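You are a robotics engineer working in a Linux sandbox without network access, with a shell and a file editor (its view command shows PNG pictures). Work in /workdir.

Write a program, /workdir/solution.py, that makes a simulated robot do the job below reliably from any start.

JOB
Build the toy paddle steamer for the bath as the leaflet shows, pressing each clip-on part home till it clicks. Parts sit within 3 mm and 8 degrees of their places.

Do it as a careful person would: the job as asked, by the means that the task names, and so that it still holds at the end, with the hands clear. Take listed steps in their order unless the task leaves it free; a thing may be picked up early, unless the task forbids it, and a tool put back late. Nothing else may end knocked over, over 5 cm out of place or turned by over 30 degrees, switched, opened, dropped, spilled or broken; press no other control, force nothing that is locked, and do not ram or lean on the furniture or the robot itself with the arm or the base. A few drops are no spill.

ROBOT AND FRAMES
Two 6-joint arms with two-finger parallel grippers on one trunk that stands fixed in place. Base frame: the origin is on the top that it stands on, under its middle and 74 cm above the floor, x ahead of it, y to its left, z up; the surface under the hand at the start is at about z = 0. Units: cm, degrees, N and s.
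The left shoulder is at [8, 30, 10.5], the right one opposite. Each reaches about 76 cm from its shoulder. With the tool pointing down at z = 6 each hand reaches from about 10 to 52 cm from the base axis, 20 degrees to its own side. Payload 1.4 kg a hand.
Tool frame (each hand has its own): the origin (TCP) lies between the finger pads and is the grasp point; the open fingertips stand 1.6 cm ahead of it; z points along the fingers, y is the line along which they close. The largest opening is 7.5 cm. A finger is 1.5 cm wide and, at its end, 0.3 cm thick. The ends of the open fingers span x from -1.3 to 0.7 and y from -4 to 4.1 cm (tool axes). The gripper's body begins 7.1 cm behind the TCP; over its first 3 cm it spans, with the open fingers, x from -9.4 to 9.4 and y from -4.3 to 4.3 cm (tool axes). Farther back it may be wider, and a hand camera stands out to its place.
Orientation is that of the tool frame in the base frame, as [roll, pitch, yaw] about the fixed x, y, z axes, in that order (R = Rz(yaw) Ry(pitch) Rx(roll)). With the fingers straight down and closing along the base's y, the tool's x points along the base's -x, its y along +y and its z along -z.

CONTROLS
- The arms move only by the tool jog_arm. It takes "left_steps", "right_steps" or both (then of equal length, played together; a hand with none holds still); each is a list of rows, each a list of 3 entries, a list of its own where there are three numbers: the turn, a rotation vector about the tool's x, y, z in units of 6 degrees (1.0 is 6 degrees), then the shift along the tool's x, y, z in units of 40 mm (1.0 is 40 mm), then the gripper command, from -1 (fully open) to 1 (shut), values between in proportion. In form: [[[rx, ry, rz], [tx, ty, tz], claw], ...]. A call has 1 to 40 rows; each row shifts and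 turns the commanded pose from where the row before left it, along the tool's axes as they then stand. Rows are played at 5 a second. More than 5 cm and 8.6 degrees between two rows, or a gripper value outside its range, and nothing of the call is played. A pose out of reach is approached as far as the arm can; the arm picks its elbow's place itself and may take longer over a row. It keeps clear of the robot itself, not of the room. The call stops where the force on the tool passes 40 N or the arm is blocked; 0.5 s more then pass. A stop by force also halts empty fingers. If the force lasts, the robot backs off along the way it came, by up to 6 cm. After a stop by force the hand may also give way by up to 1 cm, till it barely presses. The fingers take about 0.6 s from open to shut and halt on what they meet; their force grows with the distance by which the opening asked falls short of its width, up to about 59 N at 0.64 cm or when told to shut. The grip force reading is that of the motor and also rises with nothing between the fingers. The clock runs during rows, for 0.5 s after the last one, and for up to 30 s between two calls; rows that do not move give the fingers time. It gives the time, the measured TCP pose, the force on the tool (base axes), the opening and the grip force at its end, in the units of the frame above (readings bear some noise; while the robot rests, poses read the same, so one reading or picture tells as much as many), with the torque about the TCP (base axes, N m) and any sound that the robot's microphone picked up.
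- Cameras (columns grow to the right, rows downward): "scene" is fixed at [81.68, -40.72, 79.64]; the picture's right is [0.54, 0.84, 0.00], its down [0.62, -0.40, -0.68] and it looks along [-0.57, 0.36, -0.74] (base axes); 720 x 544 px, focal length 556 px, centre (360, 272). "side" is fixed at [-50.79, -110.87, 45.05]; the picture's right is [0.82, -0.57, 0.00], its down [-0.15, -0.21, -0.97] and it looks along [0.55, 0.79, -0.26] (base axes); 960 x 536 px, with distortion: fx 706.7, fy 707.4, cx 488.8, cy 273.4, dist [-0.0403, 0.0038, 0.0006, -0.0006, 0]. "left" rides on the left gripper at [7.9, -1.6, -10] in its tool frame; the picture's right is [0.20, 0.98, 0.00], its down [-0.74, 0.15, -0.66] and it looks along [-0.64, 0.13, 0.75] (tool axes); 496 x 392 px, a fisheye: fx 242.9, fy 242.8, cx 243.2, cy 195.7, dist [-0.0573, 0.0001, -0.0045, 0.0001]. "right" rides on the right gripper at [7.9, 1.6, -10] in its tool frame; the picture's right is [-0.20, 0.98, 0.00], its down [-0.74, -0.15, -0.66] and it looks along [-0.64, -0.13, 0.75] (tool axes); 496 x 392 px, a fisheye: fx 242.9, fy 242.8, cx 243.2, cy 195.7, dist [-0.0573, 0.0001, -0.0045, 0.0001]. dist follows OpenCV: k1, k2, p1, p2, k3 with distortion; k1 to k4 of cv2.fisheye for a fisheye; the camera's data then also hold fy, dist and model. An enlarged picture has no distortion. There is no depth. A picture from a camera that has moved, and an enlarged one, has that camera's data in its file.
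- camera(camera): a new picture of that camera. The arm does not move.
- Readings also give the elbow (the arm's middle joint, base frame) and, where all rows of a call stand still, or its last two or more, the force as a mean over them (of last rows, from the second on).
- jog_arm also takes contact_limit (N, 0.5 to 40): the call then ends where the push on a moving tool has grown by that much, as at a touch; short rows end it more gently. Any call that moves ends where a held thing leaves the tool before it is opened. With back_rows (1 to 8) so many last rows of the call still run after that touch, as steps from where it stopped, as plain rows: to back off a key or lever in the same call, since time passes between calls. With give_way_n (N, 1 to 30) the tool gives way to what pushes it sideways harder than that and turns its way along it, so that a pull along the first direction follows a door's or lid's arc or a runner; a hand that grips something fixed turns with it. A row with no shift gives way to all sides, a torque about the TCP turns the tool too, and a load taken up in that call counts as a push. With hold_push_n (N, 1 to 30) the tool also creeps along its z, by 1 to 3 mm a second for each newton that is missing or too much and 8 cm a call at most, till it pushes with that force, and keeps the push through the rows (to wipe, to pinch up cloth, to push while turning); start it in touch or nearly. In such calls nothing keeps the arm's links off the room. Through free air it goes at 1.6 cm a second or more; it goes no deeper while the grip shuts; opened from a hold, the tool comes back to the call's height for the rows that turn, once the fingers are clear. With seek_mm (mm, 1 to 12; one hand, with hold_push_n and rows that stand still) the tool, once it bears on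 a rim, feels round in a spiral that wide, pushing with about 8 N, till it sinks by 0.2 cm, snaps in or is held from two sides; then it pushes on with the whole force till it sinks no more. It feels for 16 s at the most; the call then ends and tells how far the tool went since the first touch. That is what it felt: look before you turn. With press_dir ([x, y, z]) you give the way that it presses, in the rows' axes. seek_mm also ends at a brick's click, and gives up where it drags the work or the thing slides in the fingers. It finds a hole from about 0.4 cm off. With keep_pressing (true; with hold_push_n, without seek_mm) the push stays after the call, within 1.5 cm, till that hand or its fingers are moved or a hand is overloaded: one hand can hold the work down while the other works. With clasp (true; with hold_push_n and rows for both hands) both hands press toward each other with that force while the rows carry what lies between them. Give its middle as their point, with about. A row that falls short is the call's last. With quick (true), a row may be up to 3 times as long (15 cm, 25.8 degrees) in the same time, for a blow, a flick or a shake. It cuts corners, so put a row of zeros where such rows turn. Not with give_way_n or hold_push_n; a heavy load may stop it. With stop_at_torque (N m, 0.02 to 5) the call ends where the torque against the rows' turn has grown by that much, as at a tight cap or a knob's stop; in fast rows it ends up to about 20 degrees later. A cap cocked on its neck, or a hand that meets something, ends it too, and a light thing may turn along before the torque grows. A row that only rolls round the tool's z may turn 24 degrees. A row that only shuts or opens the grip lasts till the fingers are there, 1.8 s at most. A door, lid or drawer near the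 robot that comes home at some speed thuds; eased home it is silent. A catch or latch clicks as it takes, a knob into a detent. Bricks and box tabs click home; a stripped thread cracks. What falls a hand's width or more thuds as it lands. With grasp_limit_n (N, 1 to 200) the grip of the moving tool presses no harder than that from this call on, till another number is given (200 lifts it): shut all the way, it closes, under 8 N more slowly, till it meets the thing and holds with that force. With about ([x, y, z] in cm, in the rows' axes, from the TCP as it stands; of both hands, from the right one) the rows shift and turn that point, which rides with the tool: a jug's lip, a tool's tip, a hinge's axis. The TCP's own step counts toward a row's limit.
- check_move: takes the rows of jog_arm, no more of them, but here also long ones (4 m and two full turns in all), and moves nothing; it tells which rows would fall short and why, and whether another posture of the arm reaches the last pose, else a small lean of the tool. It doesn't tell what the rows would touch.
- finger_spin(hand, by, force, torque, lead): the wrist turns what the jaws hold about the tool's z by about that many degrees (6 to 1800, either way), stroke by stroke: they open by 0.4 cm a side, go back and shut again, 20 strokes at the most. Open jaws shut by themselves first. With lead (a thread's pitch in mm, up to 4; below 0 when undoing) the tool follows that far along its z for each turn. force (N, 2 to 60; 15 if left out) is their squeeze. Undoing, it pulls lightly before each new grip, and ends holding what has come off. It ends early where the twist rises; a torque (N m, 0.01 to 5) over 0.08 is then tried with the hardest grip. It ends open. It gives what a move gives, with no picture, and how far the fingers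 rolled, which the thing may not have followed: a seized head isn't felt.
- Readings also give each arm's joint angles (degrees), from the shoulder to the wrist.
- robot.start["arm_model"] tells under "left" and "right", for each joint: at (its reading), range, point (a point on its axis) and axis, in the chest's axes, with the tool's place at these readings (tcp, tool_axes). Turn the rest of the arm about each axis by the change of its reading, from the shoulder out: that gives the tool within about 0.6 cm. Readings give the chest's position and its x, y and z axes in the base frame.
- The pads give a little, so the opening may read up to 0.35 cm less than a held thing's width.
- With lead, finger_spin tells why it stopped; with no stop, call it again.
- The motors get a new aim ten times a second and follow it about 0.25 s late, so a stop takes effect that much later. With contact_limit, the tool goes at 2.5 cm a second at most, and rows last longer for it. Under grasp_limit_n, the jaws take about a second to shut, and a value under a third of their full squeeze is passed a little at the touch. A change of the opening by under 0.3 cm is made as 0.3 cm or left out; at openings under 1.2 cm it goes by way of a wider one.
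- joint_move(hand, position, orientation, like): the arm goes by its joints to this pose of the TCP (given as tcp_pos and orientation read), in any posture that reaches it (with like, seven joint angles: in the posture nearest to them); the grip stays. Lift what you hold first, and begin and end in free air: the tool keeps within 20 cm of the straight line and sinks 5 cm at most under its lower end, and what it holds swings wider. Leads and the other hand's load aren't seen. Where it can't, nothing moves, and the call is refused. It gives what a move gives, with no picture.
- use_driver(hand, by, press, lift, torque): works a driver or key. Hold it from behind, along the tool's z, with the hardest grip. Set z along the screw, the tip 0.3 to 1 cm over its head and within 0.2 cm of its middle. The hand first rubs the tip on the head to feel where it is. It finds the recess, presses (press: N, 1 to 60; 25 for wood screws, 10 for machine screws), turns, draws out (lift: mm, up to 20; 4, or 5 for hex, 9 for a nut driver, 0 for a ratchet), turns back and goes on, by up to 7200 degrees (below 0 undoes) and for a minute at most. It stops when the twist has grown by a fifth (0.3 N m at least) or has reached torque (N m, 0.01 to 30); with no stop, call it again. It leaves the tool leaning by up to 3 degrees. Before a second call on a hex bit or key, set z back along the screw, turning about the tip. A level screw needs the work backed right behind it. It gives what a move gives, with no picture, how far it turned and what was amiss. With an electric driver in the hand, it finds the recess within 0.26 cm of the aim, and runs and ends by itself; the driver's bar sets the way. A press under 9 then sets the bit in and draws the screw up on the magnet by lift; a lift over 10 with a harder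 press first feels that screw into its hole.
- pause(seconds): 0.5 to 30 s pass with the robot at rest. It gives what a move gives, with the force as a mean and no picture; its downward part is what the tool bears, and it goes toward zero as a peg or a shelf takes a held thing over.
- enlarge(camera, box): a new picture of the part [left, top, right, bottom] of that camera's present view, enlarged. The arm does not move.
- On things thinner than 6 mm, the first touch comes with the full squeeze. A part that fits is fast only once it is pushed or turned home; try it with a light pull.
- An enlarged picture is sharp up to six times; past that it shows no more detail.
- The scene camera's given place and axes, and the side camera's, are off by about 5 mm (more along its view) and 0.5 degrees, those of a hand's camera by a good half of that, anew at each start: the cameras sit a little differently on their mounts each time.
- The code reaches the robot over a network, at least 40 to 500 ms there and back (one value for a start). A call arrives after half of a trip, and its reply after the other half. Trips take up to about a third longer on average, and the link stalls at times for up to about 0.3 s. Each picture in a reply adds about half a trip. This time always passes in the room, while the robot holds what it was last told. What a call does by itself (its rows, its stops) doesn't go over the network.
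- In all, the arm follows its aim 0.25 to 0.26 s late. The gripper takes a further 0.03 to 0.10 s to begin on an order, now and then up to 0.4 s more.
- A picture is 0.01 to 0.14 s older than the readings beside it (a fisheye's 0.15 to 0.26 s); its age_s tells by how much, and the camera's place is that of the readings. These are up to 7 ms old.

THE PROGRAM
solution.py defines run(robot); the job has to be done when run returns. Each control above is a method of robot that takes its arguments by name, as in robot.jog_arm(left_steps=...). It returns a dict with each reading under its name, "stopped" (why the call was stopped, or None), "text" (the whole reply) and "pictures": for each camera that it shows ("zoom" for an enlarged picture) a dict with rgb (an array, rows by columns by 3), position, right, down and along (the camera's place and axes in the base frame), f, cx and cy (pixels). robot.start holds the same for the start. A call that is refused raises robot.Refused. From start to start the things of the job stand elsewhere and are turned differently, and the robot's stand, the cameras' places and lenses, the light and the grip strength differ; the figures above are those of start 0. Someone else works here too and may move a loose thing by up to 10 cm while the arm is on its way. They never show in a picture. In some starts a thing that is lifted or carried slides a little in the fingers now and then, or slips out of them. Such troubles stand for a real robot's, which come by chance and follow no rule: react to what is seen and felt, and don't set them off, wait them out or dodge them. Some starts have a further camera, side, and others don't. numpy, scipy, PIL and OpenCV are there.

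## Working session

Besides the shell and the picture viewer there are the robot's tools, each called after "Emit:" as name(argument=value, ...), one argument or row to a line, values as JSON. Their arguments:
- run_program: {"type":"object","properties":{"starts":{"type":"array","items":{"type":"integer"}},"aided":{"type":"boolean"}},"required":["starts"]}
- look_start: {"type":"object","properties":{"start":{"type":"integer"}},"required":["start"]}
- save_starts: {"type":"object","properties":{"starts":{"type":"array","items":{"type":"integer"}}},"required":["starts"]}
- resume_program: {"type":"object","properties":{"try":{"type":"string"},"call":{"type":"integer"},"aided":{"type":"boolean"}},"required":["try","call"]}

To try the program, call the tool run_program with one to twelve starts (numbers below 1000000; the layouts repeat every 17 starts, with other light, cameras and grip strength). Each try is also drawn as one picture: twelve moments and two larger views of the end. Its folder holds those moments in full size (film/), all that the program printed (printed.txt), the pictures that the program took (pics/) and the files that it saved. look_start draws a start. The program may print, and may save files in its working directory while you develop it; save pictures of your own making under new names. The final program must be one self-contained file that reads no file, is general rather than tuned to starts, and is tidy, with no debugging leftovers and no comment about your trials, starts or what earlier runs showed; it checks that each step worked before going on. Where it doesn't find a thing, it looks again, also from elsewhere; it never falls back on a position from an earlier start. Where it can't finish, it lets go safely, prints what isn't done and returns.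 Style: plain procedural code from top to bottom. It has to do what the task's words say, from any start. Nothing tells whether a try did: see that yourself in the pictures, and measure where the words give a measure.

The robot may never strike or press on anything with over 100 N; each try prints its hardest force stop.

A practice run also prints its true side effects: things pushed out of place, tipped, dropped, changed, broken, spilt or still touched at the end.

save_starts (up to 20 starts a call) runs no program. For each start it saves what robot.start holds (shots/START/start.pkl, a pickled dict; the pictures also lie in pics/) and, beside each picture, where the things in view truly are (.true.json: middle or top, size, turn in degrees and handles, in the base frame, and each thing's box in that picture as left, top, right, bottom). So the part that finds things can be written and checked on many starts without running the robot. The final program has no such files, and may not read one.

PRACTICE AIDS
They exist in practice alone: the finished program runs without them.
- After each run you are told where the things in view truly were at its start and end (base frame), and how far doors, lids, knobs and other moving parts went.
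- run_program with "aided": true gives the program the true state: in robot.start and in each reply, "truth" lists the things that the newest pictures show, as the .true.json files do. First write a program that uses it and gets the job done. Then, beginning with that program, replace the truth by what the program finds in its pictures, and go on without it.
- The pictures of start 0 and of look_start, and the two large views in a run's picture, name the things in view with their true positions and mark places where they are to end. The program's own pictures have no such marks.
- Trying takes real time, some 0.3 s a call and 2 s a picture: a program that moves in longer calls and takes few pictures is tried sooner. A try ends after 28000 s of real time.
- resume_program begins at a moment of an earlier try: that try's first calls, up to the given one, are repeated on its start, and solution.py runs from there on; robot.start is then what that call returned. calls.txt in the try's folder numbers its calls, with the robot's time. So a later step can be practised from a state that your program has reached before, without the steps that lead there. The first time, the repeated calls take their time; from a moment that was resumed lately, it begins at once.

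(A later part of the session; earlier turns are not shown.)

```bash
cd /workdir; cat p/30_fit.py p/35_search.py
```

```text
# ---------------------------------------------------------------- fitting shapes to pictures

OPPONENT = np.array([[0.577, 0.577, 0.577], [1.06, -1.06, 0], [0.61, 0.61, -1.22]], np.float32)


def make_view(picture, camera=None):
    """A pinhole picture, ready for fitting, with its camera's pose."""
    if camera is None:
        camera = given_camera(picture)
    rgb = cv2.GaussianBlur(picture["rgb"].astype(np.float32), (0, 0), 0.7)
    return dict(T=camera, f=picture["f"], c=np.array([picture["cx"], picture["cy"]]) - 0.5, image=rgb @ OPPONENT.T,
                size=np.array(rgb.shape[1::-1]))


def given_camera(picture):
    u, _, vt = np.linalg.svd(np.array([picture["right"], picture["down"], picture["along"]]).T)
    return pose(u @ vt, picture["position"])


def pixels(view, X):
    """Where points in the camera's frame fall in the picture."""
    return view["f"] * X[..., :2] / np.maximum(X[..., 2:], 0.3) + view["c"]


def project(view, points):
    return pixels(view, apply(inv(view["T"]), points))


def rays(view, uv):
    uv = np.asarray(uv, float)
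    return np.concatenate([(uv - view["c"]) / view["f"], np.ones(uv.shape[:-1] + (1,))], -1)


def in_picture(view, uv, margin=2):
    return ((uv > margin) & (uv < view["size"] - 1 - margin)).all(-1)


def cast(view, bodies, uv):
    """The depth, colour and normal of what the bodies (mesh, pose) show at the pixels uv."""
    n = len(uv)
    depth, colour, normal = np.full(n, 1e3), np.full(n, -1), np.zeros((n, 3))
    to_camera, ray = inv(view["T"]), rays(view, uv)
    for shape, T in bodies if n else ():
        M = to_camera @ T
        centre = apply(M, shape["middle"])
        near = np.flatnonzero(norm(np.cross(unit(ray), centre)) < shape["radius"])
        if not len(near) or centre[2] < -shape["radius"]:
            continue
        X, N = apply(M, shape["V"]), shape["N"] @ M[:3, :3].T
        offset = (N * X[shape["F"][:, 0]]).sum(1)
        faces = np.flatnonzero((offset < 0) & (X[shape["F"], 2].max(1) > 0.3))
        corners = X[shape["F"][faces]]
        flat = pixels(view, corners)
        cut = corners[:, :, 2].min(1, keepdims=True) < 0.3
        low = np.where(cut, -1e6, flat.min(1)).astype(np.float32)
        high = np.where(cut, 1e6, flat.max(1)).astype(np.float32)
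        u, v = uv[near].astype(np.float32).T[:, :, None]
        i, j = np.nonzero((u >= low[:, 0]) & (u <= high[:, 0]) & (v >= low[:, 1]) & (v <= high[:, 1]))
        i = near[i]
        hit = (np.einsum("nkc,nc->nk", np.cross(corners, corners[:, [1, 2, 0]])[j], ray[i]) <= 0).all(1)
        i, j = i[hit], faces[j[hit]]
        z = offset[j] / np.minimum((N[j] * ray[i]).sum(1), -1e-12)
        np.minimum.at(depth, i, z)
        first = z <= depth[i]
        colour[i[first]], normal[i[first]] = shape["C"][j[first]], N[j[first]]
    return depth, colour, normal


def edge_points(view, bodies, others, count):
    """About count points on the visible edges of the bodies, which the others may hide."""
    to_camera, ends, names = inv(view["T"]), [], []
    for k, (shape, T) in enumerate(bodies):
        M = to_camera @ T
        facing = (shape["N"] * (shape["V"][shape["F"][:, 0]] - inv(M)[:3, 3])).sum(1) < 0
        a, b = facing[shape["EF"]].T
        chosen = np.flatnonzero((a != b) | (a & shape["sharp"]))
        ends.append(apply(M, shape["V"][shape["E"][chosen]]))
        names.append(np.c_[np.full(len(chosen), k), chosen])
    ends, names = np.vstack(ends), np.vstack(names)
    length = norm(ends[:, 1] - ends[:, 0])
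    step = view["f"] * length / np.maximum(ends[:, :, 2].mean(1), 5.0)
    total = np.r_[0, np.cumsum(step)]
    at = np.arange(1.0, total[-1], 2.0)
    e = np.searchsorted(total, at) - 1
    t = (at - total[e]) / step[e]
    X = ends[e, 0] + t[:, None] * (ends[e, 1] - ends[e, 0])
    seen = np.flatnonzero(in_picture(view, pixels(view, X)) & (X[:, 2] > 2))
    seen = seen[np.unique(np.linspace(0, len(seen) - 1, min(len(seen), int(1.5 * count))).astype(int))]
    e, t, X = e[seen], t[seen], X[seen]
    uv = pixels(view, X)
    along = pixels(view, X + 0.01 * unit(ends[e, 1] - ends[e, 0])) - uv
    across = unit(along)[:, ::-1] * [1, -1]
    sides = cast(view, list(bodies) + list(others), np.vstack([uv - 0.04 * across, uv + 0.04 * across]))
    depth, colour, normal = (s.reshape((2, len(uv)) + s.shape[1:]) for s in sides)
    outline = (np.abs(depth[0] - depth[1]) > 0.1) | (colour[0] != colour[1])
    keep = ((np.abs(depth.min(0) - X[:, 2]) < 0.04) & (outline | ((normal[0] * normal[1]).sum(1) < 0.94))
            & (norm(along) * X[:, 2] > 0.002 * view["f"]))
    return dict(X=apply(view["T"], X[keep]), uv=uv[keep], across=across[keep], colour=colour.T[keep],
                behind=(depth > X[:, 2] + 0.1).T[keep], border=(colour[0] != colour[1])[keep], name=names[e[keep]],
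                t=t[keep])


def sample(image, uv):
    uv = uv.astype(np.float32)
    return cv2.remap(image, uv[..., 0], uv[..., 1], cv2.INTER_LINEAR, borderMode=cv2.BORDER_REPLICATE)


def edge_peaks(view, points, reach):
    """The steps in colour on a line across each edge point: their offsets in pixels and their strengths, 0 to 1."""
    offsets = np.arange(-reach - 2, reach + 3)
    line = points["uv"][:, None] + offsets[:, None] * points["across"][:, None]
    along = 1.5 * points["across"][:, None, ::-1] * [1, -1]
    profile = sum(sample(view["image"], line + k * along) for k in (-1, 0, 1)) / 3
    slope = norm(profile[:, 2:] - profile[:, :-2]) / 2
    a, b, c = slope[:, :-2], slope[:, 1:-1], slope[:, 2:]
    contrast = b / (0.012 * profile[:, 2:-2, 0] + 1.5)
    strength = np.where((b > a) & (b >= c) & in_picture(view, line[:, 2:-2]), contrast ** 2 / (contrast ** 2 + 4), 0)
    strength *= 0.25 + 0.75 * b / (b.max(1, keepdims=True) + 1e-6)
    where = offsets[2:-2] + 0.5 * (a - c) / np.minimum(a - 2 * b + c, -1e-6)
    best = np.argsort(-strength, 1)[:, :4]
    return np.take_along_axis(where, best, 1), np.take_along_axis(strength, best, 1)


def sensitivity(view, points, pivot):
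    """How far each edge point moves across its edge, in pixels, for a turn about the pivot and a shift."""
    X, n = apply(inv(view["T"]), points["X"]), points["across"]
    g = (view["f"] / X[:, 2:] * np.c_[n, -(n * X[:, :2]).sum(1) / X[:, 2]]) @ view["T"][:3, :3].T
    return np.c_[np.cross(points["X"] - pivot, g), g]


def spread(turn, move):
    """The information matrix of a pose known to within these degrees and cm."""
    return np.diag(np.r_[np.radians(np.broadcast_to(turn, 3)), np.broadcast_to(move, 3)] ** -2.0)


def match(J, where, strength, d, sigma):
    """Soft pairing of model edges with steps in the picture: the weight and the aim of each edge point."""
    w = strength * np.exp(-0.5 * ((where - (J @ d)[:, None]) / sigma[:, None]) ** 2)
    total = w.sum(1)
    return total / (total + 0.12), (w * where).sum(1) / (total + 1e-12)


def fit(views, pieces, T, prior, reach, others=(), pivot=None, mean=None, count=300, rounds=3):
    """Fits a body of pieces (mesh, pose in the body) to the views, from T on, searching reach cm round its edges.

    The prior is the information matrix of the pose mean (else T), taken about the body's point pivot.
    """
    pivot = apply(pieces[0][1], pieces[0][0]["middle"]) if pivot is None else pivot
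    mean = T if mean is None else mean
    result = dict(T=T, support=0.0, points=0, data=0 * prior, each=[0.0] * len(views))
    for k in range(rounds):
        centre, rows = apply(T, pivot), []
        for i, view in enumerate(views):
            points = edge_points(view, [(shape, T @ M) for shape, M in pieces], others, count)
            if len(points["uv"]) >= 8:
                scale = view["f"] / np.median(apply(inv(view["T"]), points["X"])[:, 2])
                px = int(np.clip(reach * scale / 2.5 ** k, 3, 40))
                rows.append((sensitivity(view, points, centre), *edge_peaks(view, points, px),
                             np.full(len(points["uv"]), px), np.full(len(points["uv"]), i), points["border"]))
        if not rows:
            break
        J, where, strength, px, index, border = (np.concatenate(column) for column in zip(*rows))
        off, d = difference(T, mean, pivot), np.zeros(6)
        for share in (0.6, 0.45, 0.33, 0.25, 0.18, 0.13, 0.1):
            sigma = np.maximum(share * px, 0.8)
            w, aim = match(J, where, strength, d, sigma)
            JW = J.T * (w / sigma ** 2)
            information = JW @ J + prior
            d = np.linalg.solve(information, JW @ aim - prior @ off)
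        T = nudge(T, d, centre)
        w = match(J, where, strength, d, np.full(len(J), 0.8))[0]
        worth = np.where(border, 1.0, 0.4)
        result = dict(T=T, support=w @ worth / worth.sum(), points=len(w), data=JW @ J,
                      each=[(w * worth)[index == i].sum() / (worth[index == i].sum() + 1e-9)
                            for i in range(len(views))])
    return result


def slide(view, bodies, others, reach, count=150):
    """The shift across the line of sight, of reach cm at most, that lays the bodies' edges best on the picture's."""
    points = edge_points(view, bodies, others, count)
    if len(points["uv"]) < 8:
        return np.zeros(3)
    scale = view["f"] / np.median(apply(inv(view["T"]), points["X"])[:, 2])
    k = min(1.0, 12 / (reach * scale))
    gx, gy = edge_field(cv2.resize(view["image"], None, fx=k, fy=k, interpolation=cv2.INTER_AREA))
    grid = np.stack(np.meshgrid(*[np.arange(-12, 13) * reach * scale * k / 12] * 2), -1).reshape(-1, 2)
    uv = ((points["uv"] + 0.5) * k - 0.5)[:, None] + grid
    double = (points["across"] @ [1, 1j]) ** 2
    score = np.maximum(sample(gx, uv) * double.real[:, None] + sample(gy, uv) * double.imag[:, None], 0).mean(0)
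    best = np.argmax(score * (1 - 0.15 * (norm(grid) / (reach * scale * k)) ** 2))
    return view["T"][:3, :2] @ grid[best] / (k * scale)


def edge_field(image):
    """The picture's edges as vectors at twice their normals' angle, up to 1 long."""
    dx, dy = cv2.Sobel(image, -1, 1, 0, scale=0.125), cv2.Sobel(image, -1, 0, 1, scale=0.125)
    xx, yy, xy = (dx * dx).sum(2), (dy * dy).sum(2), (dx * dy).sum(2)
    scale = xx + yy + (0.025 * image[:, :, 0] + 2.5) ** 2
    return (xx - yy) / scale, 2 * xy / scale


# ---------------------------------------------------------------- finding parts in pictures

# hue, its tolerance and the least saturation of each coloured material
HUES = dict(blue=(218, 16, 0.35), green=(132, 24, 0.25), red=(359, 11, 0.4), tan=(39, 11, 0.27), cream=(50, 14, 0.22),
            brown=(20, 10, 0.33), yellow=(48, 9, 0.5), teal=(180, 17, 0.35), orange=(25, 9, 0.55),
            purple=(275, 24, 0.2), wood=(30, 10, 0.27))


def rise(x, middle, width):
    return 0.5 + 0.5 * np.tanh((x - middle) / width)


def likeness(image, colour):
    """How much each pixel looks like the material, 0 to 1."""
    rgb = np.clip(image @ np.linalg.inv(OPPONENT).T, 0, 255).reshape(-1, image.shape[-2], 3)
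    hue, saturation, value = np.moveaxis(cv2.cvtColor(rgb, cv2.COLOR_RGB2HSV).reshape(image.shape), -1, 0)
    saturation = saturation * value / (value + 8)
    if colour in HUES:
        middle, width, least = HUES[colour]
        return rise(-np.abs((hue - middle + 180) % 360 - 180), -width, 0.4 * width) * rise(saturation, least, 0.07)
    if colour in ("black", "glass", "none", "hand"):
        return rise(-value, -75, 25) * rise(-saturation * value, -30, 12)
    return rise(-saturation, -0.3, 0.07) * rise(value, 110 if colour == "white" else 35, 40 if colour == "white" else 15)


def looking(direction):
    """Camera axes with z along the direction."""
    return turn_between([0, 0, 1], unit(direction))


def aimed(view, point, scale, half):
    """The view turned toward a point, at scale pixels per cm there and half pixels to each side."""
    to = point - view["T"][:3, 3]
    T = pose(view["T"][:3, :3] @ looking(to @ view["T"][:3, :3]), view["T"][:3, 3])
    new = dict(T=T, f=scale * norm(to), c=np.array([half, half], float), size=np.array([2 * half + 1] * 2))
    over = int(np.clip(np.ceil(view["f"] / new["f"]), 1, 4))
    fine = (np.arange((2 * half + 1) * over) + 0.5) / over - 0.5
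    uv = pixels(view, rays(new, np.stack(np.meshgrid(fine, fine), -1)) @ (view["T"][:3, :3].T @ T[:3, :3]).T)
    new["image"] = cv2.resize(sample(view["image"], uv), tuple(new["size"]), interpolation=cv2.INTER_AREA)
    return new


def body_points(view, bodies, others, count):
    """A grid of pixels on the bodies, with the colour that each should show."""
    corners = np.vstack([project(view, apply(T, shape["V"])) for shape, T in bodies])
    low, high = np.maximum(corners.min(0), 0), np.minimum(corners.max(0), view["size"] - 1)
    if (high <= low).any():
        return np.zeros((0, 2)), np.zeros(0, int)
    step = np.sqrt(np.prod(high - low) / count)
    uv = np.stack(np.meshgrid(*[np.arange(a + 0.43 * step, b, step) for a, b in zip(low, high)]), -1).reshape(-1, 2)
    depth, colour, _ = cast(view, bodies, uv)
    keep = (colour >= 0) & (depth <= cast(view, others, uv)[0])
    return uv[keep], colour[keep]


def beyond(points, distance):
    """Pixels just outside the outline, with the colour just inside it."""
    outline = points["behind"].any(1) & points["border"]
    side = points["behind"][outline, 1].astype(int)
    uv = points["uv"][outline] + distance * (2 * side[:, None] - 1) * points["across"][outline]
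    return uv, points["colour"][outline][np.arange(len(side)), 1 - side]


TEMPLATE_RADIUS = 18
TEMPLATES = {}


def templates(kind):
    """The part's edges and colours as seen from all round: (axes, pixels, edge angles, colours, weights) each."""
    if kind not in TEMPLATES:
        shape, TEMPLATES[kind] = SHAPES[kind], []
        k = np.arange(160) + 0.5
        z, a = 1 - k / 80, k * 2.39996
        directions = np.c_[np.sqrt(1 - z * z) * np.cos(a), np.sqrt(1 - z * z) * np.sin(a), z]
        if kind in ROUND:
            directions = np.array([ry(a)[:, 2] for a in range(5, 180, 10)])
        elif kind == "shaft":
            directions = np.array([rx(a)[:, 2] for a in range(-85, 5, 10)])
        for direction in directions:
            axes, far = looking(direction), 40.0
            view = dict(T=pose(axes, shape["middle"] - far * direction), f=4 * TEMPLATE_RADIUS * far / shape["radius"],
                        c=np.array([200.0, 200.0]), size=np.array([401, 401]))
            edges = edge_points(view, [(shape, HERE)], (), 120)
            groups = [(edges["uv"], np.angle(edges["across"] @ [1, 1j]), np.where(edges["border"], 1, 0.4), 48, 0.6)]
            for (uv, colour), count, weight in ((body_points(view, [(shape, HERE)], (), 120), 24, 0.3),
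                                                (beyond(edges, 10), 16, -0.15)):
                groups.append((uv, colour, np.ones(len(uv)), count, weight))
            chosen = []
            for uv, what, worth, count, weight in groups:
                pick = np.linspace(0, len(uv) - 1, count).astype(int)
                chosen.append(((uv[pick] - 200) / 4 @ [1, 1j], what[pick], weight * worth[pick] / worth[pick].sum()))
            at, what, weight = zip(*chosen)
            TEMPLATES[kind].append((axes, np.concatenate(at), what[0], np.concatenate(what[1:]), np.concatenate(weight)))
    return TEMPLATES[kind]


def guesses(view, kind, point, radius, allowed, number):
    """The poses within radius of the point that match the picture best, coarsely."""
    shape = SHAPES[kind]
    scale = TEMPLATE_RADIUS / shape["radius"]
    reach = int(np.ceil(radius * scale / 2)) * 2
    half = reach + TEMPLATE_RADIUS + 6
    small = aimed(view, point, scale, half)
    gx, gy = edge_field(small["image"])
    maps = [cv2.GaussianBlur(cv2.dilate(np.maximum(gx * np.cos(a) + gy * np.sin(a), 0), np.ones((2, 2))), (0, 0), 0.8)
            for a in np.arange(12) * np.pi / 6]
    colours = np.unique(shape["C"])
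    maps = np.array(maps + [likeness(small["image"], COLOURS[c]) for c in colours], np.float32)
    side = 2 * half + 1
    grid = np.stack(np.meshgrid(*[np.arange(-reach, reach + 1, 2)] * 2), -1).reshape(-1, 2)
    grid = grid[norm(grid) <= reach + 1]
    offsets, found = (grid[:, 1] + half) * side + grid[:, 0] + half, []
    spins = np.arange(0, 360, 12)
    turns = np.array([small["T"][:3, :3] @ rz(a) for a in spins])
    for axes, at, angles, colour, weight in templates(kind):
        R = turns @ axes.T
        use = np.flatnonzero(allowed(R))
        if len(use):
            a = np.radians(spins[use])[:, None]
            xy = at * np.exp(1j * a)
            channel = np.c_[np.round((angles + a) * 12 / np.pi).astype(int) % 12,
                            np.tile(12 + np.searchsorted(colours, colour), (len(use), 1))]
            index = (channel * side + np.round(xy.imag).astype(int)) * side + np.round(xy.real).astype(int)
            score = weight.astype(np.float32) @ maps.ravel()[index[:, :, None] + offsets]
            found += zip(score.max(1), R[use], grid[score.argmax(1)])
    chosen = []
    for score, R, uv in sorted(found, key=lambda f: -f[0])[:40 * number]:
        middle = apply(small["T"], rays(small, uv + half) * norm(point - small["T"][:3, 3]))
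        T = pose(R, middle - R @ shape["middle"])
        if len(chosen) < number and not any(alike(kind, T, other, 0.3 * shape["radius"], 22) for other in chosen):
            chosen.append(T)
    return chosen


def symmetries(kind):
    """The turns about a part's middle that leave its look as it is; round parts may also spin freely."""
    half_turns = [rz(0), rz(180)]
    if kind == "ballast":
        return [rz(a) @ rx(b) for a in range(0, 360, 90) for b in (0, 180)]
    if kind == "shaft":
        return [R @ ry(a) for R in half_turns for a in range(0, 360, 30)]
    if kind in ("ring", "barrel"):
        return [rx(0), rx(180)]
    return half_turns if kind in ("motor", "knob", "guard", "wheelhouse") else half_turns[:1]


SYMMETRIES = {kind: np.array(symmetries(kind), float) for kind in SHAPES}


def nearest_twin(kind, T, other):
    """Of the poses that look like T, the one that is turned most like the other."""
    options = T[:3, :3] @ SYMMETRIES[kind]
    if kind in ROUND:
        R = options[np.argmax(options[:, :, 2] @ other[:3, 2])]
        R = turn_between(other[:3, 2], R[:, 2]) @ other[:3, :3]
    else:
        R = options[np.argmax((options * other[:3, :3]).sum((1, 2)))]
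    return pose(R, apply(T, SHAPES[kind]["middle"]) - R @ SHAPES[kind]["middle"])


def alike(kind, A, B, move, turn):
    middle = SHAPES[kind]["middle"]
    return (norm(apply(A, middle) - apply(B, middle)) < move
            and angle(nearest_twin(kind, A, B)[:3, :3] @ B[:3, :3].T) < turn)


def colour_match(view, shape, T, others):
    """The share of the part's pixels that have its colour, less a little for that colour just outside it."""
    def share(uv, colour):
        inside = in_picture(view, uv, 0)
        if inside.sum() < 4:
            return 0.0
        seen, colour = sample(view["image"], uv[inside][None]), colour[inside]
        return sum(likeness(seen[:, colour == c], COLOURS[c]).sum() for c in np.unique(colour)) / len(colour)

    distance = 0.2 * view["f"] / norm(apply(T, shape["middle"]) - view["T"][:3, 3])
    outside = beyond(edge_points(view, [(shape, T)], others, 60), distance)
    return share(*body_points(view, [(shape, T)], others, 150)), share(*outside)


def search(view, kind, point, radius, allowed, others=(), depth=1.0, number=8):
    """The best fit of a part within radius of the point, whose distance from the camera is known to within depth."""
    shape, found = SHAPES[kind], []
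    sight = looking(point - view["T"][:3, 3])
    prior = spread(25, 1)
    prior[3:, 3:] = sight @ np.diag(np.array([1.0, 1.0, depth]) ** -2.0) @ sight.T
    for T in guesses(view, kind, point, radius, allowed, number):
        result = fit([view], [(shape, HERE)], T, prior, 0.25 * shape["radius"], others, count=100, rounds=2)
        found.append((result["support"], result["T"], T))
    best = []
    for _, T, mean in sorted(found, key=lambda f: -f[0])[:(number + 1) // 2]:
        result = fit([view], [(shape, HERE)], T, prior, 0.12 * shape["radius"], others, mean=mean, count=200)
        inside, outside = colour_match(view, shape, result["T"], others)
        plain = kind in ("ballast", "cabin", "mast")
        result["colour"] = inside
        result["score"] = result["support"] * (0.4 + 0.6 * inside) * (1 if plain else 1 - 0.4 * outside)
        best.append(result)
    return max(best, key=lambda r: r["score"], default=dict(score=0.0, support=0.0, points=0, T=None))
```

```bash
cd /workdir; cat p/45_room.py p/50_look.py
```

```text
# ---------------------------------------------------------------- keeping clear of things

CELL = 0.2
RINGS = np.array([0, 1, 2, 3, 5, 7, 10, 14, 19, 25, 32])
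CORNER, CELLS = np.array([-30.0, -85.0]), (525, 850)


@cache
def skin(kind):
    """Points close together all over a shape."""
    shape, chance = SHAPES[kind], np.random.default_rng(0)
    faces = np.repeat(shape["F"], np.ceil(shape["area"] / 0.007).astype(int), 0)
    points = (shape["V"][faces] * chance.dirichlet([1, 1, 1], len(faces))[:, :, None]).sum(1)
    return chance.permutation(np.vstack([points, shape["V"]]))


def cells(corner, shape, points):
    ij = np.clip(((points[..., :2] - corner) / CELL).astype(int), 0, np.array(shape[:2]) - 1)
    return ij[..., 0], ij[..., 1]


def pile(corner, heights, points):
    np.maximum.at(heights, cells(corner, heights.shape, points), points[:, 2].astype(np.float32))


def make_field(corner, heights):
    """For each cell of a height map, the greatest heights within rings of growing size."""
    layers = [heights]
    for k in range(1, RINGS[-1] + 1):
        heights = cv2.dilate(heights, cv2.getStructuringElement(cv2.MORPH_CROSS if k % 2 else cv2.MORPH_RECT, (3, 3)))
        if k in RINGS:
            layers.append(heights)
    return dict(corner=corner, layers=np.stack(layers, -1))


def clearance(field, centres, radii):
    """The least gap between each set of balls and the things of the field."""
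    above = centres[..., 2:].astype(np.float32) - field["layers"][cells(field["corner"], field["layers"].shape, centres)]
    across = (np.r_[0, RINGS[:-1] + 0.5] * CELL).astype(np.float32)
    distance = np.sqrt((np.maximum(above, 0) ** 2 + across ** 2).min(-1)) + np.minimum(above[..., 0], 0)
    return (np.minimum(distance, RINGS[-1] * CELL) - radii).min(-1)


def fixed_heights(world):
    """The height map of the table with the board, the leaflet's stand and the robot's own feet."""
    boat, xy = world["boat"], CORNER + CELL * (np.moveaxis(np.indices(CELLS), 0, -1) + 0.5)
    x, y = np.moveaxis((xy - boat[:2, 3]) @ boat[:2, :2], -1, 0)
    low, high = SHAPES["board"]["V"].min(0), SHAPES["board"]["V"].max(0)
    heights = np.where((x > low[0]) & (x < high[0]) & (y > low[1]) & (y < high[1]), BOARD_TOP, 0).astype(np.float32)
    pile(CORNER, heights, apply(boat, skin("board")))
    leaflet = (np.abs(x) < 24) & (y > 9.5)
    heights[leaflet] = np.minimum(1.7 * (y[leaflet] - 9), 34)
    left, right = (frames_of(arm)[0, :2, 3] for arm in world["arms"].values())
    across = unit(left - right)
    xy = (xy - (left + right) / 2) @ np.array([(across[1], -across[0]), across]).T + (6, 0)
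    for side in SIDE.values():
        heights[(np.abs(xy - (6, 30 * side)) < (4.2, 10.2)).all(-1)] = 2
        heights[norm(xy - (6, 30 * side)) < 5] = 15
    heights[norm(xy) < 5.6] = 12
    heights[(np.abs(xy + (10, 0)) < (13, 3)).all(-1)] = 99
    return heights


def room(world, without=None):
    """The field of all that stands on the table, but for one part."""
    heights = world["ground"].copy()
    for part in world["parts"]:
        if part is not without and part["T"] is not None:
            pile(CORNER, heights, apply(part["T"], skin(part["kind"])))
    return make_field(CORNER, heights)


def own_field(kind, T, floor):
    """The field of one part alone, on a floor of this height."""
    reach = SHAPES[kind]["radius"] + 7
    corner = apply(T, SHAPES[kind]["middle"])[:2] - reach
    heights = np.full((int(2 * reach / CELL),) * 2, floor, np.float32)
    pile(corner, heights, apply(T, skin(kind)))
    return make_field(corner, heights)


def hand_balls():
    """Balls that fill the hand, fingertips first: x, y, z, radius and the share of the opening that they move by."""
    balls = []
    for below in (0.12, 0.45, 0.85, 1.35, 2.0, 2.8, 3.7, 4.8, 6.0, 7.2):
        z = FINGER[0, 0] - below
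        back, front, inner, outer = (np.interp(-z, -FINGER[:, 0], column) for column in FINGER[:, 1:].T)
        r = (outer - inner) / 2
        for x in np.linspace(back + r, front - r, int(np.clip((front - back) / (4 * r) + 1.5, 4, 5))):
            balls += [(x, side * (inner + r), z, r, side / 2) for side in (1, -1)]
    balls += [(-8.9, side * 1.3, -6.6, 1.2, side / 2) for side in (1, -1)]
    balls += [(x, y, -7.7, 1.8, 0) for x in (-8.3, -5.5, -2.7, 0.1) for y in (-3, -1, 1, 3)]
    balls += [(-4.4, 0, z, 3.6, 0) for z in (-11, -14.5)]
    balls += [(x, y, z, r, 0) for x, z, r in ((8.8, -11.2, 2.1), (5.5, -12.5, 1.2), (2, -12.5, 1.2)) for y in (-1.5, 1.5)]
    return np.array(balls)


HAND = hand_balls()


def hand_clearance(field, T, opening, balls=HAND):
    """The clearance of the hand at each of the poses T."""
    local = balls[:, :3] + np.multiply.outer(np.multiply.outer(opening, balls[:, 4]), [0, 1, 0])
    return clearance(field, local @ np.swapaxes(T[:, :3, :3], 1, 2) + T[:, None, :3, 3], balls[:, 3])


def arm_clearance(field, frames):
    """The clearance of the forearm and wrist from the field, and of the hand from its own upper arm."""
    shoulder, elbow, wrist, hand = (frames[:, j, None, :3, 3] for j in (1, 2, 3, 4))
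    balls = np.concatenate([elbow + np.linspace(0, 1, 5)[:, None] * (wrist - elbow), hand], 1)
    T = frames[:, 6]
    ends = np.array([(9, 0, -11), (0, 0, 0), (-8, 0, -7)]) @ np.swapaxes(T[:, :3, :3], 1, 2) + T[:, None, :3, 3]
    share = np.clip(((ends - shoulder) * (elbow - shoulder)).sum(-1, keepdims=True) / norm(LINKS[2]) ** 2, 0, 1)
    return np.minimum(clearance(field, balls, 4.8), norm(ends - shoulder - share * (elbow - shoulder)).min(1) - 7)


def clearance_at(arm, field, q, opening):
    """The clearance of the arm and of what it holds, at each of the postures q."""
    frames = frames_of(arm, q)
    T = frames[:, 6]
    gap = np.minimum(hand_clearance(field, T, opening), arm_clearance(field, frames))
    if arm["held"]:
        kind = arm["held"]["kind"]
        points = apply(arm["held"]["grip"], skin(kind)[:int(80 * SHAPES[kind]["radius"])])
        gap = np.minimum(gap, clearance(field, points @ np.swapaxes(T[:, :3, :3], 1, 2) + T[:, None, :3, 3], 0.1))
    return gap


def raised(arm, q, height):
    """A posture near q with the tool higher by about this much; the tool leans outward where it has to."""
    for lean in (0, 1, 2, 3):
        T = shift(0, 0, height) @ tool(arm, q)
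        T[:3, :3] = rot(-np.radians(lean * height) * frames_of(arm, q)[1, :3, 1]) @ T[:3, :3]
        if leeway(posture(arm, T)) > 0:
            return posture(arm, T)
    return q - [0, 1.3 * height, 0, 0, 0, 0]


def travel(world, arm, goal, opening=None):
    """Takes the arm to a posture by the lowest of some ways that keeps clear of everything."""
    field, start = room(world, arm["held"]), arm["aim"]
    width = arm["gap"] if arm["held"] else max(arm["gap"], opening or 0)
    ends = chain(np.array([start, goal]))[:, 6, :3, 3]
    room_at_ends = clearance_at(arm, field, np.array([start, goal]), width)
    margin = 1.2 if arm["located"] else 1.6
    ways = [[goal]] + [[raised(arm, start, a), raised(arm, goal, b), goal] for a, b in
                       ((2, 2), (5, 2), (2, 5), (5, 5), (10, 5), (5, 10), (10, 10), (16, 16))]
    ways += [[raised(arm, start, h), np.r_[start[0], -15, 15, 45, 0, start[5]], np.r_[goal[0], -15, 15, 45, 0, goal[5]],
              raised(arm, goal, h), goal] for h in (5, 12)]
    tried = []
    for way in ways:
        q = np.vstack([between(a, b, 0.8, 3) for a, b in zip([start] + way, way)])
        away = norm(chain(q)[:, 6, None, :3, 3] - ends)
        needed = np.minimum(margin, (room_at_ends - 0.3 + 0.25 * away).min(1))
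        tried.append(((clearance_at(arm, field, q, width) - needed).min(), way))
        if tried[-1][0] >= 0:
            break
    note("travel", arm["hand"], goal, len(tried), "short %.2f" % max(t[0] for t in tried))  #DEV
    return jog(arm, max(tried, key=lambda t: t[0])[1], opening)


# ---------------------------------------------------------------- looking, and learning where the hands truly are

def jaws(arm):
    """The shapes and poses of the two fingers, the palm and what the hand holds."""
    T = tool(arm)
    held = [(SHAPES[arm["held"]["kind"]], T @ arm["held"]["grip"])] if arm["held"] else []
    return [(finger, T @ shift(0, side * arm["gap"] / 2, 0)) for side, finger in FINGERS.items()] + [(PALM, T)] + held


def bodies(world, without=None):
    """The shapes and poses of the parts whose places are known."""
    return [(SHAPES[part["kind"]], part["T"]) for part in world["parts"] if part["T"] is not None and part is not without]


def camera(arm):
    return tool(arm) @ mount(arm)


def hand_view(arm, point, radius):
    """An enlarged picture of the hand's camera that shows radius cm round the point."""
    lens, X = arm["lens"], apply(inv(camera(arm)), point)
    size, off = np.array(lens["rgb"].shape[1::-1]), np.arctan2(norm(X[:2]), X[2])
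    half = np.clip(lens["f"] * np.arctan(radius / norm(X)), 41, size.min() / 2 - 10)
    middle = [lens["cx"], lens["cy"]] + lens["f"] * off * (1 + lens["dist"][0] * off ** 2) * unit(X[:2])
    middle = np.clip(middle, half + 1, size - half - 1)
    reply = arm["robot"].enlarge(camera=arm["hand"], box=[int(v) for v in np.r_[middle - half, middle + half]])
    return make_view(reply["pictures"]["zoom"], camera(arm))


def find_mount(arm):
    """Finds the camera's place on the hand from the outlines of the open fingers. Tells whether they showed well."""
    view, T = hand_view(arm, apply(tool(arm), [-1, 0, -1]), 8), tool(arm)
    pieces, palm = [(finger, inv(T) @ M) for finger, M in jaws(arm)[:2]], jaws(arm)[2:]
    best = max((fit([view], pieces, T @ shift(*start), spread(0.001, 0.4), reach, palm, np.zeros(3), T, rounds=4)
                for start in ((0, 0, 0), (0.25, 0, -0.3), (-0.25, 0, 0.3)) for reach in (0.4, 0.15)),
               key=lambda result: result["support"])
    note("mount", arm["hand"], best["support"], (inv(T) @ best["T"])[:3, 3])  #DEV
    show("mount", view, [(f, best["T"] @ M) for f, M in pieces])  #DEV
    if best["support"] > 0.45:
        arm["errors"][MOUNT][3:] -= (inv(T) @ best["T"])[:3, 3]
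    return best["support"] > 0.45


def camera_shift(arm, errors, reference, local):
    """How the camera that these errors give lies off a reference pose, and how that changes with each error."""
    def off(e):
        return difference(frames_of(arm, errors=e)[6] @ mount(arm, e), reference, local)

    here = off(errors)
    return here, np.array([off(errors + 1e-5 * step) - here for step in np.eye(24)]).T / 1e-5


def locate(world, arm, view, landmarks, point, start=HERE):
    """Corrects the arm's errors and the view's pose by fitting landmarks near the point. Tells whether they fitted."""
    before, local = arm["errors"], apply(inv(view["T"]), point)
    floor = np.linalg.inv(spread(0.04, 0.015))
    H = camera_shift(arm, before, view["T"], local)[1]
    expected = H @ arm["doubt"] @ H.T + floor
    prior, reach = np.linalg.inv(expected), min(2 * np.sqrt(np.trace(expected[3:, 3:])), 1.2)
    others = jaws(arm) + [body for body in bodies(world) if not any(body[1] is T for _, T in landmarks)]
    result = dict(support=-1)
    for wide in (reach, 0.5 * reach, 2 * reach):
        if result["support"] < 0.68:
            T = fit([view], landmarks, start, prior, wide, others, point, HERE, 400, 2 + (wide > 0.4))["T"]
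            result = max(result, fit([view], landmarks, T, prior, 0.1, others, point, HERE, 700, 1),
                         key=lambda r: r["support"])
    d = difference(result["T"], HERE, point)
    note("locate", arm["hand"], "reach %.2f support %.2f n %d" % (reach, result["support"], result["points"]),  #DEV
         np.degrees(d[:3]), d[3:], "chi %.1f" % (d @ prior @ d))  #DEV
    show("locate", view, [(s, result["T"] @ T) for s, T in landmarks], others)  #DEV
    if result["support"] < 0.55 or result["points"] < 60 or d @ prior @ d > 80:
        return False
    view["T"] = inv(result["T"]) @ view["T"]
    for _ in range(3):
        off, H = camera_shift(arm, arm["errors"], view["T"], local)
        expected = H @ arm["doubt"] @ H.T + floor
        gain = arm["doubt"] @ H.T @ np.linalg.inv(expected)
        arm["errors"] = before + gain @ (H @ (arm["errors"] - before) - off)
    learnt = expected - np.linalg.inv(np.linalg.inv(expected) + result["data"])
    arm["doubt"] = arm["doubt"] - gain @ learnt @ gain.T
    return True


def at_height(view, uv, z):
    """The points at this height that the pixels show."""
    ray = rays(view, uv) @ view["T"][:3, :3].T
    return view["T"][:3, 3] + ray * (z - view["T"][2, 3]) / np.minimum(ray[..., 2:], -1e-3)


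def gaze(arm, point, distance, lean, sway=0, roll=0):
    """The posture at which the camera looks at the point from this far, with the tool leaning outward and aside."""
    outward = np.degrees(np.arctan2(*(point - arm["shoulder"][:3, 3])[1::-1]))
    R = rz(outward) @ ry(90 - lean) @ rz(sway) @ rx(roll) @ TOOL[:3, :3]
    return posture(arm, pose(R, point - R @ apply(mount(arm), [0, 0, distance])))


def all_pixels(view):
    return np.moveaxis(np.indices(view["size"][::-1])[::-1], 0, -1)


def spot_hull(arm):
    """Looks for the hull from where the hand is. Gives the view and the hull's pose in it, or nothing."""
    view = hand_view(arm, apply(camera(arm), [0, 0, 30]), 40)
    X = at_height(view, all_pixels(view), 3)
    blue = likeness(view["image"], "blue") * (np.abs(X[..., :2] - (40, 0)) < (22, 45)).all(-1)
    point = X[np.unravel_index(cv2.GaussianBlur(blue, (0, 0), 20).argmax(), blue.shape)]
    view = hand_view(arm, point, 22)
    result = search(view, "hull", point, 9, lambda R: R[:, 2, 2] > 0.94, jaws(arm), depth=4)
    note("hull", result["score"], result["support"])  #DEV
    show("hull", view, [(SHAPES["hull"], result["T"])], jaws(arm))  #DEV
    return (view, result["T"]) if result["support"] > 0.6 else None


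def landmarks_of(world):
    """The board and the boat as far as it is built."""
    return [(SHAPES[p["kind"]], p["T"]) for p in world["parts"] if p["seated"]] + [(SHAPES["board"], world["boat"])]


def calibrate(world, arm):
    """Finds the hull, and learns the arm's errors by looking at it in several postures. Tells whether that worked."""
    side, mounted, seen = SIDE[arm["hand"]], False, None
    for base, shoulder, roll in ((45, 5, 0), (30, 0, 30), (55, 10, -30), (15, -5, 0), (65, 5, 0), (40, -20, 60)):
        jog(arm, [np.array([-side * base, shoulder, 5 - shoulder / 2, 66, 0, roll])], WIDEST)
        mounted = mounted or find_mount(arm)
        seen = spot_hull(arm)
        if seen:
            view, T = seen
            if world["boat"] is None:
                world["boat"] = pose(turn_between(T[:3, 2], UP) @ T[:3, :3], np.r_[T[:2, 3], BOARD_TOP])
                world["parts"].append(dict(kind="hull", T=world["boat"].copy(), seated=True))
                world["ground"] = fixed_heights(world)
            if locate(world, arm, view, landmarks_of(world), world["boat"][:3, 3], T @ inv(world["boat"])):
                break
    else:
        return False
    middle, good = apply(world["boat"], [0, 0, 2]), 0
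    for distance, lean, sway, roll in ((29, 18, 0, 0), (28, 18, 20, 60), (28, 20, -20, -60), (26, 30, 0, 0),
                                       (26, 20, -20, 25), (26, 20, 20, -25)):
        q = gaze(arm, middle, distance, lean, sway, roll)
        if leeway(q) > 0 and good < 4:
            travel(world, arm, q)
            good += locate(world, arm, hand_view(arm, middle, 18), landmarks_of(world), middle)
            arm["located"] = good >= 2
    note("errors", np.degrees(arm["errors"][:9]), arm["errors"][9:12], np.degrees(arm["errors"][18:21]), arm["errors"][21:])  #DEV
    return arm["located"]
```

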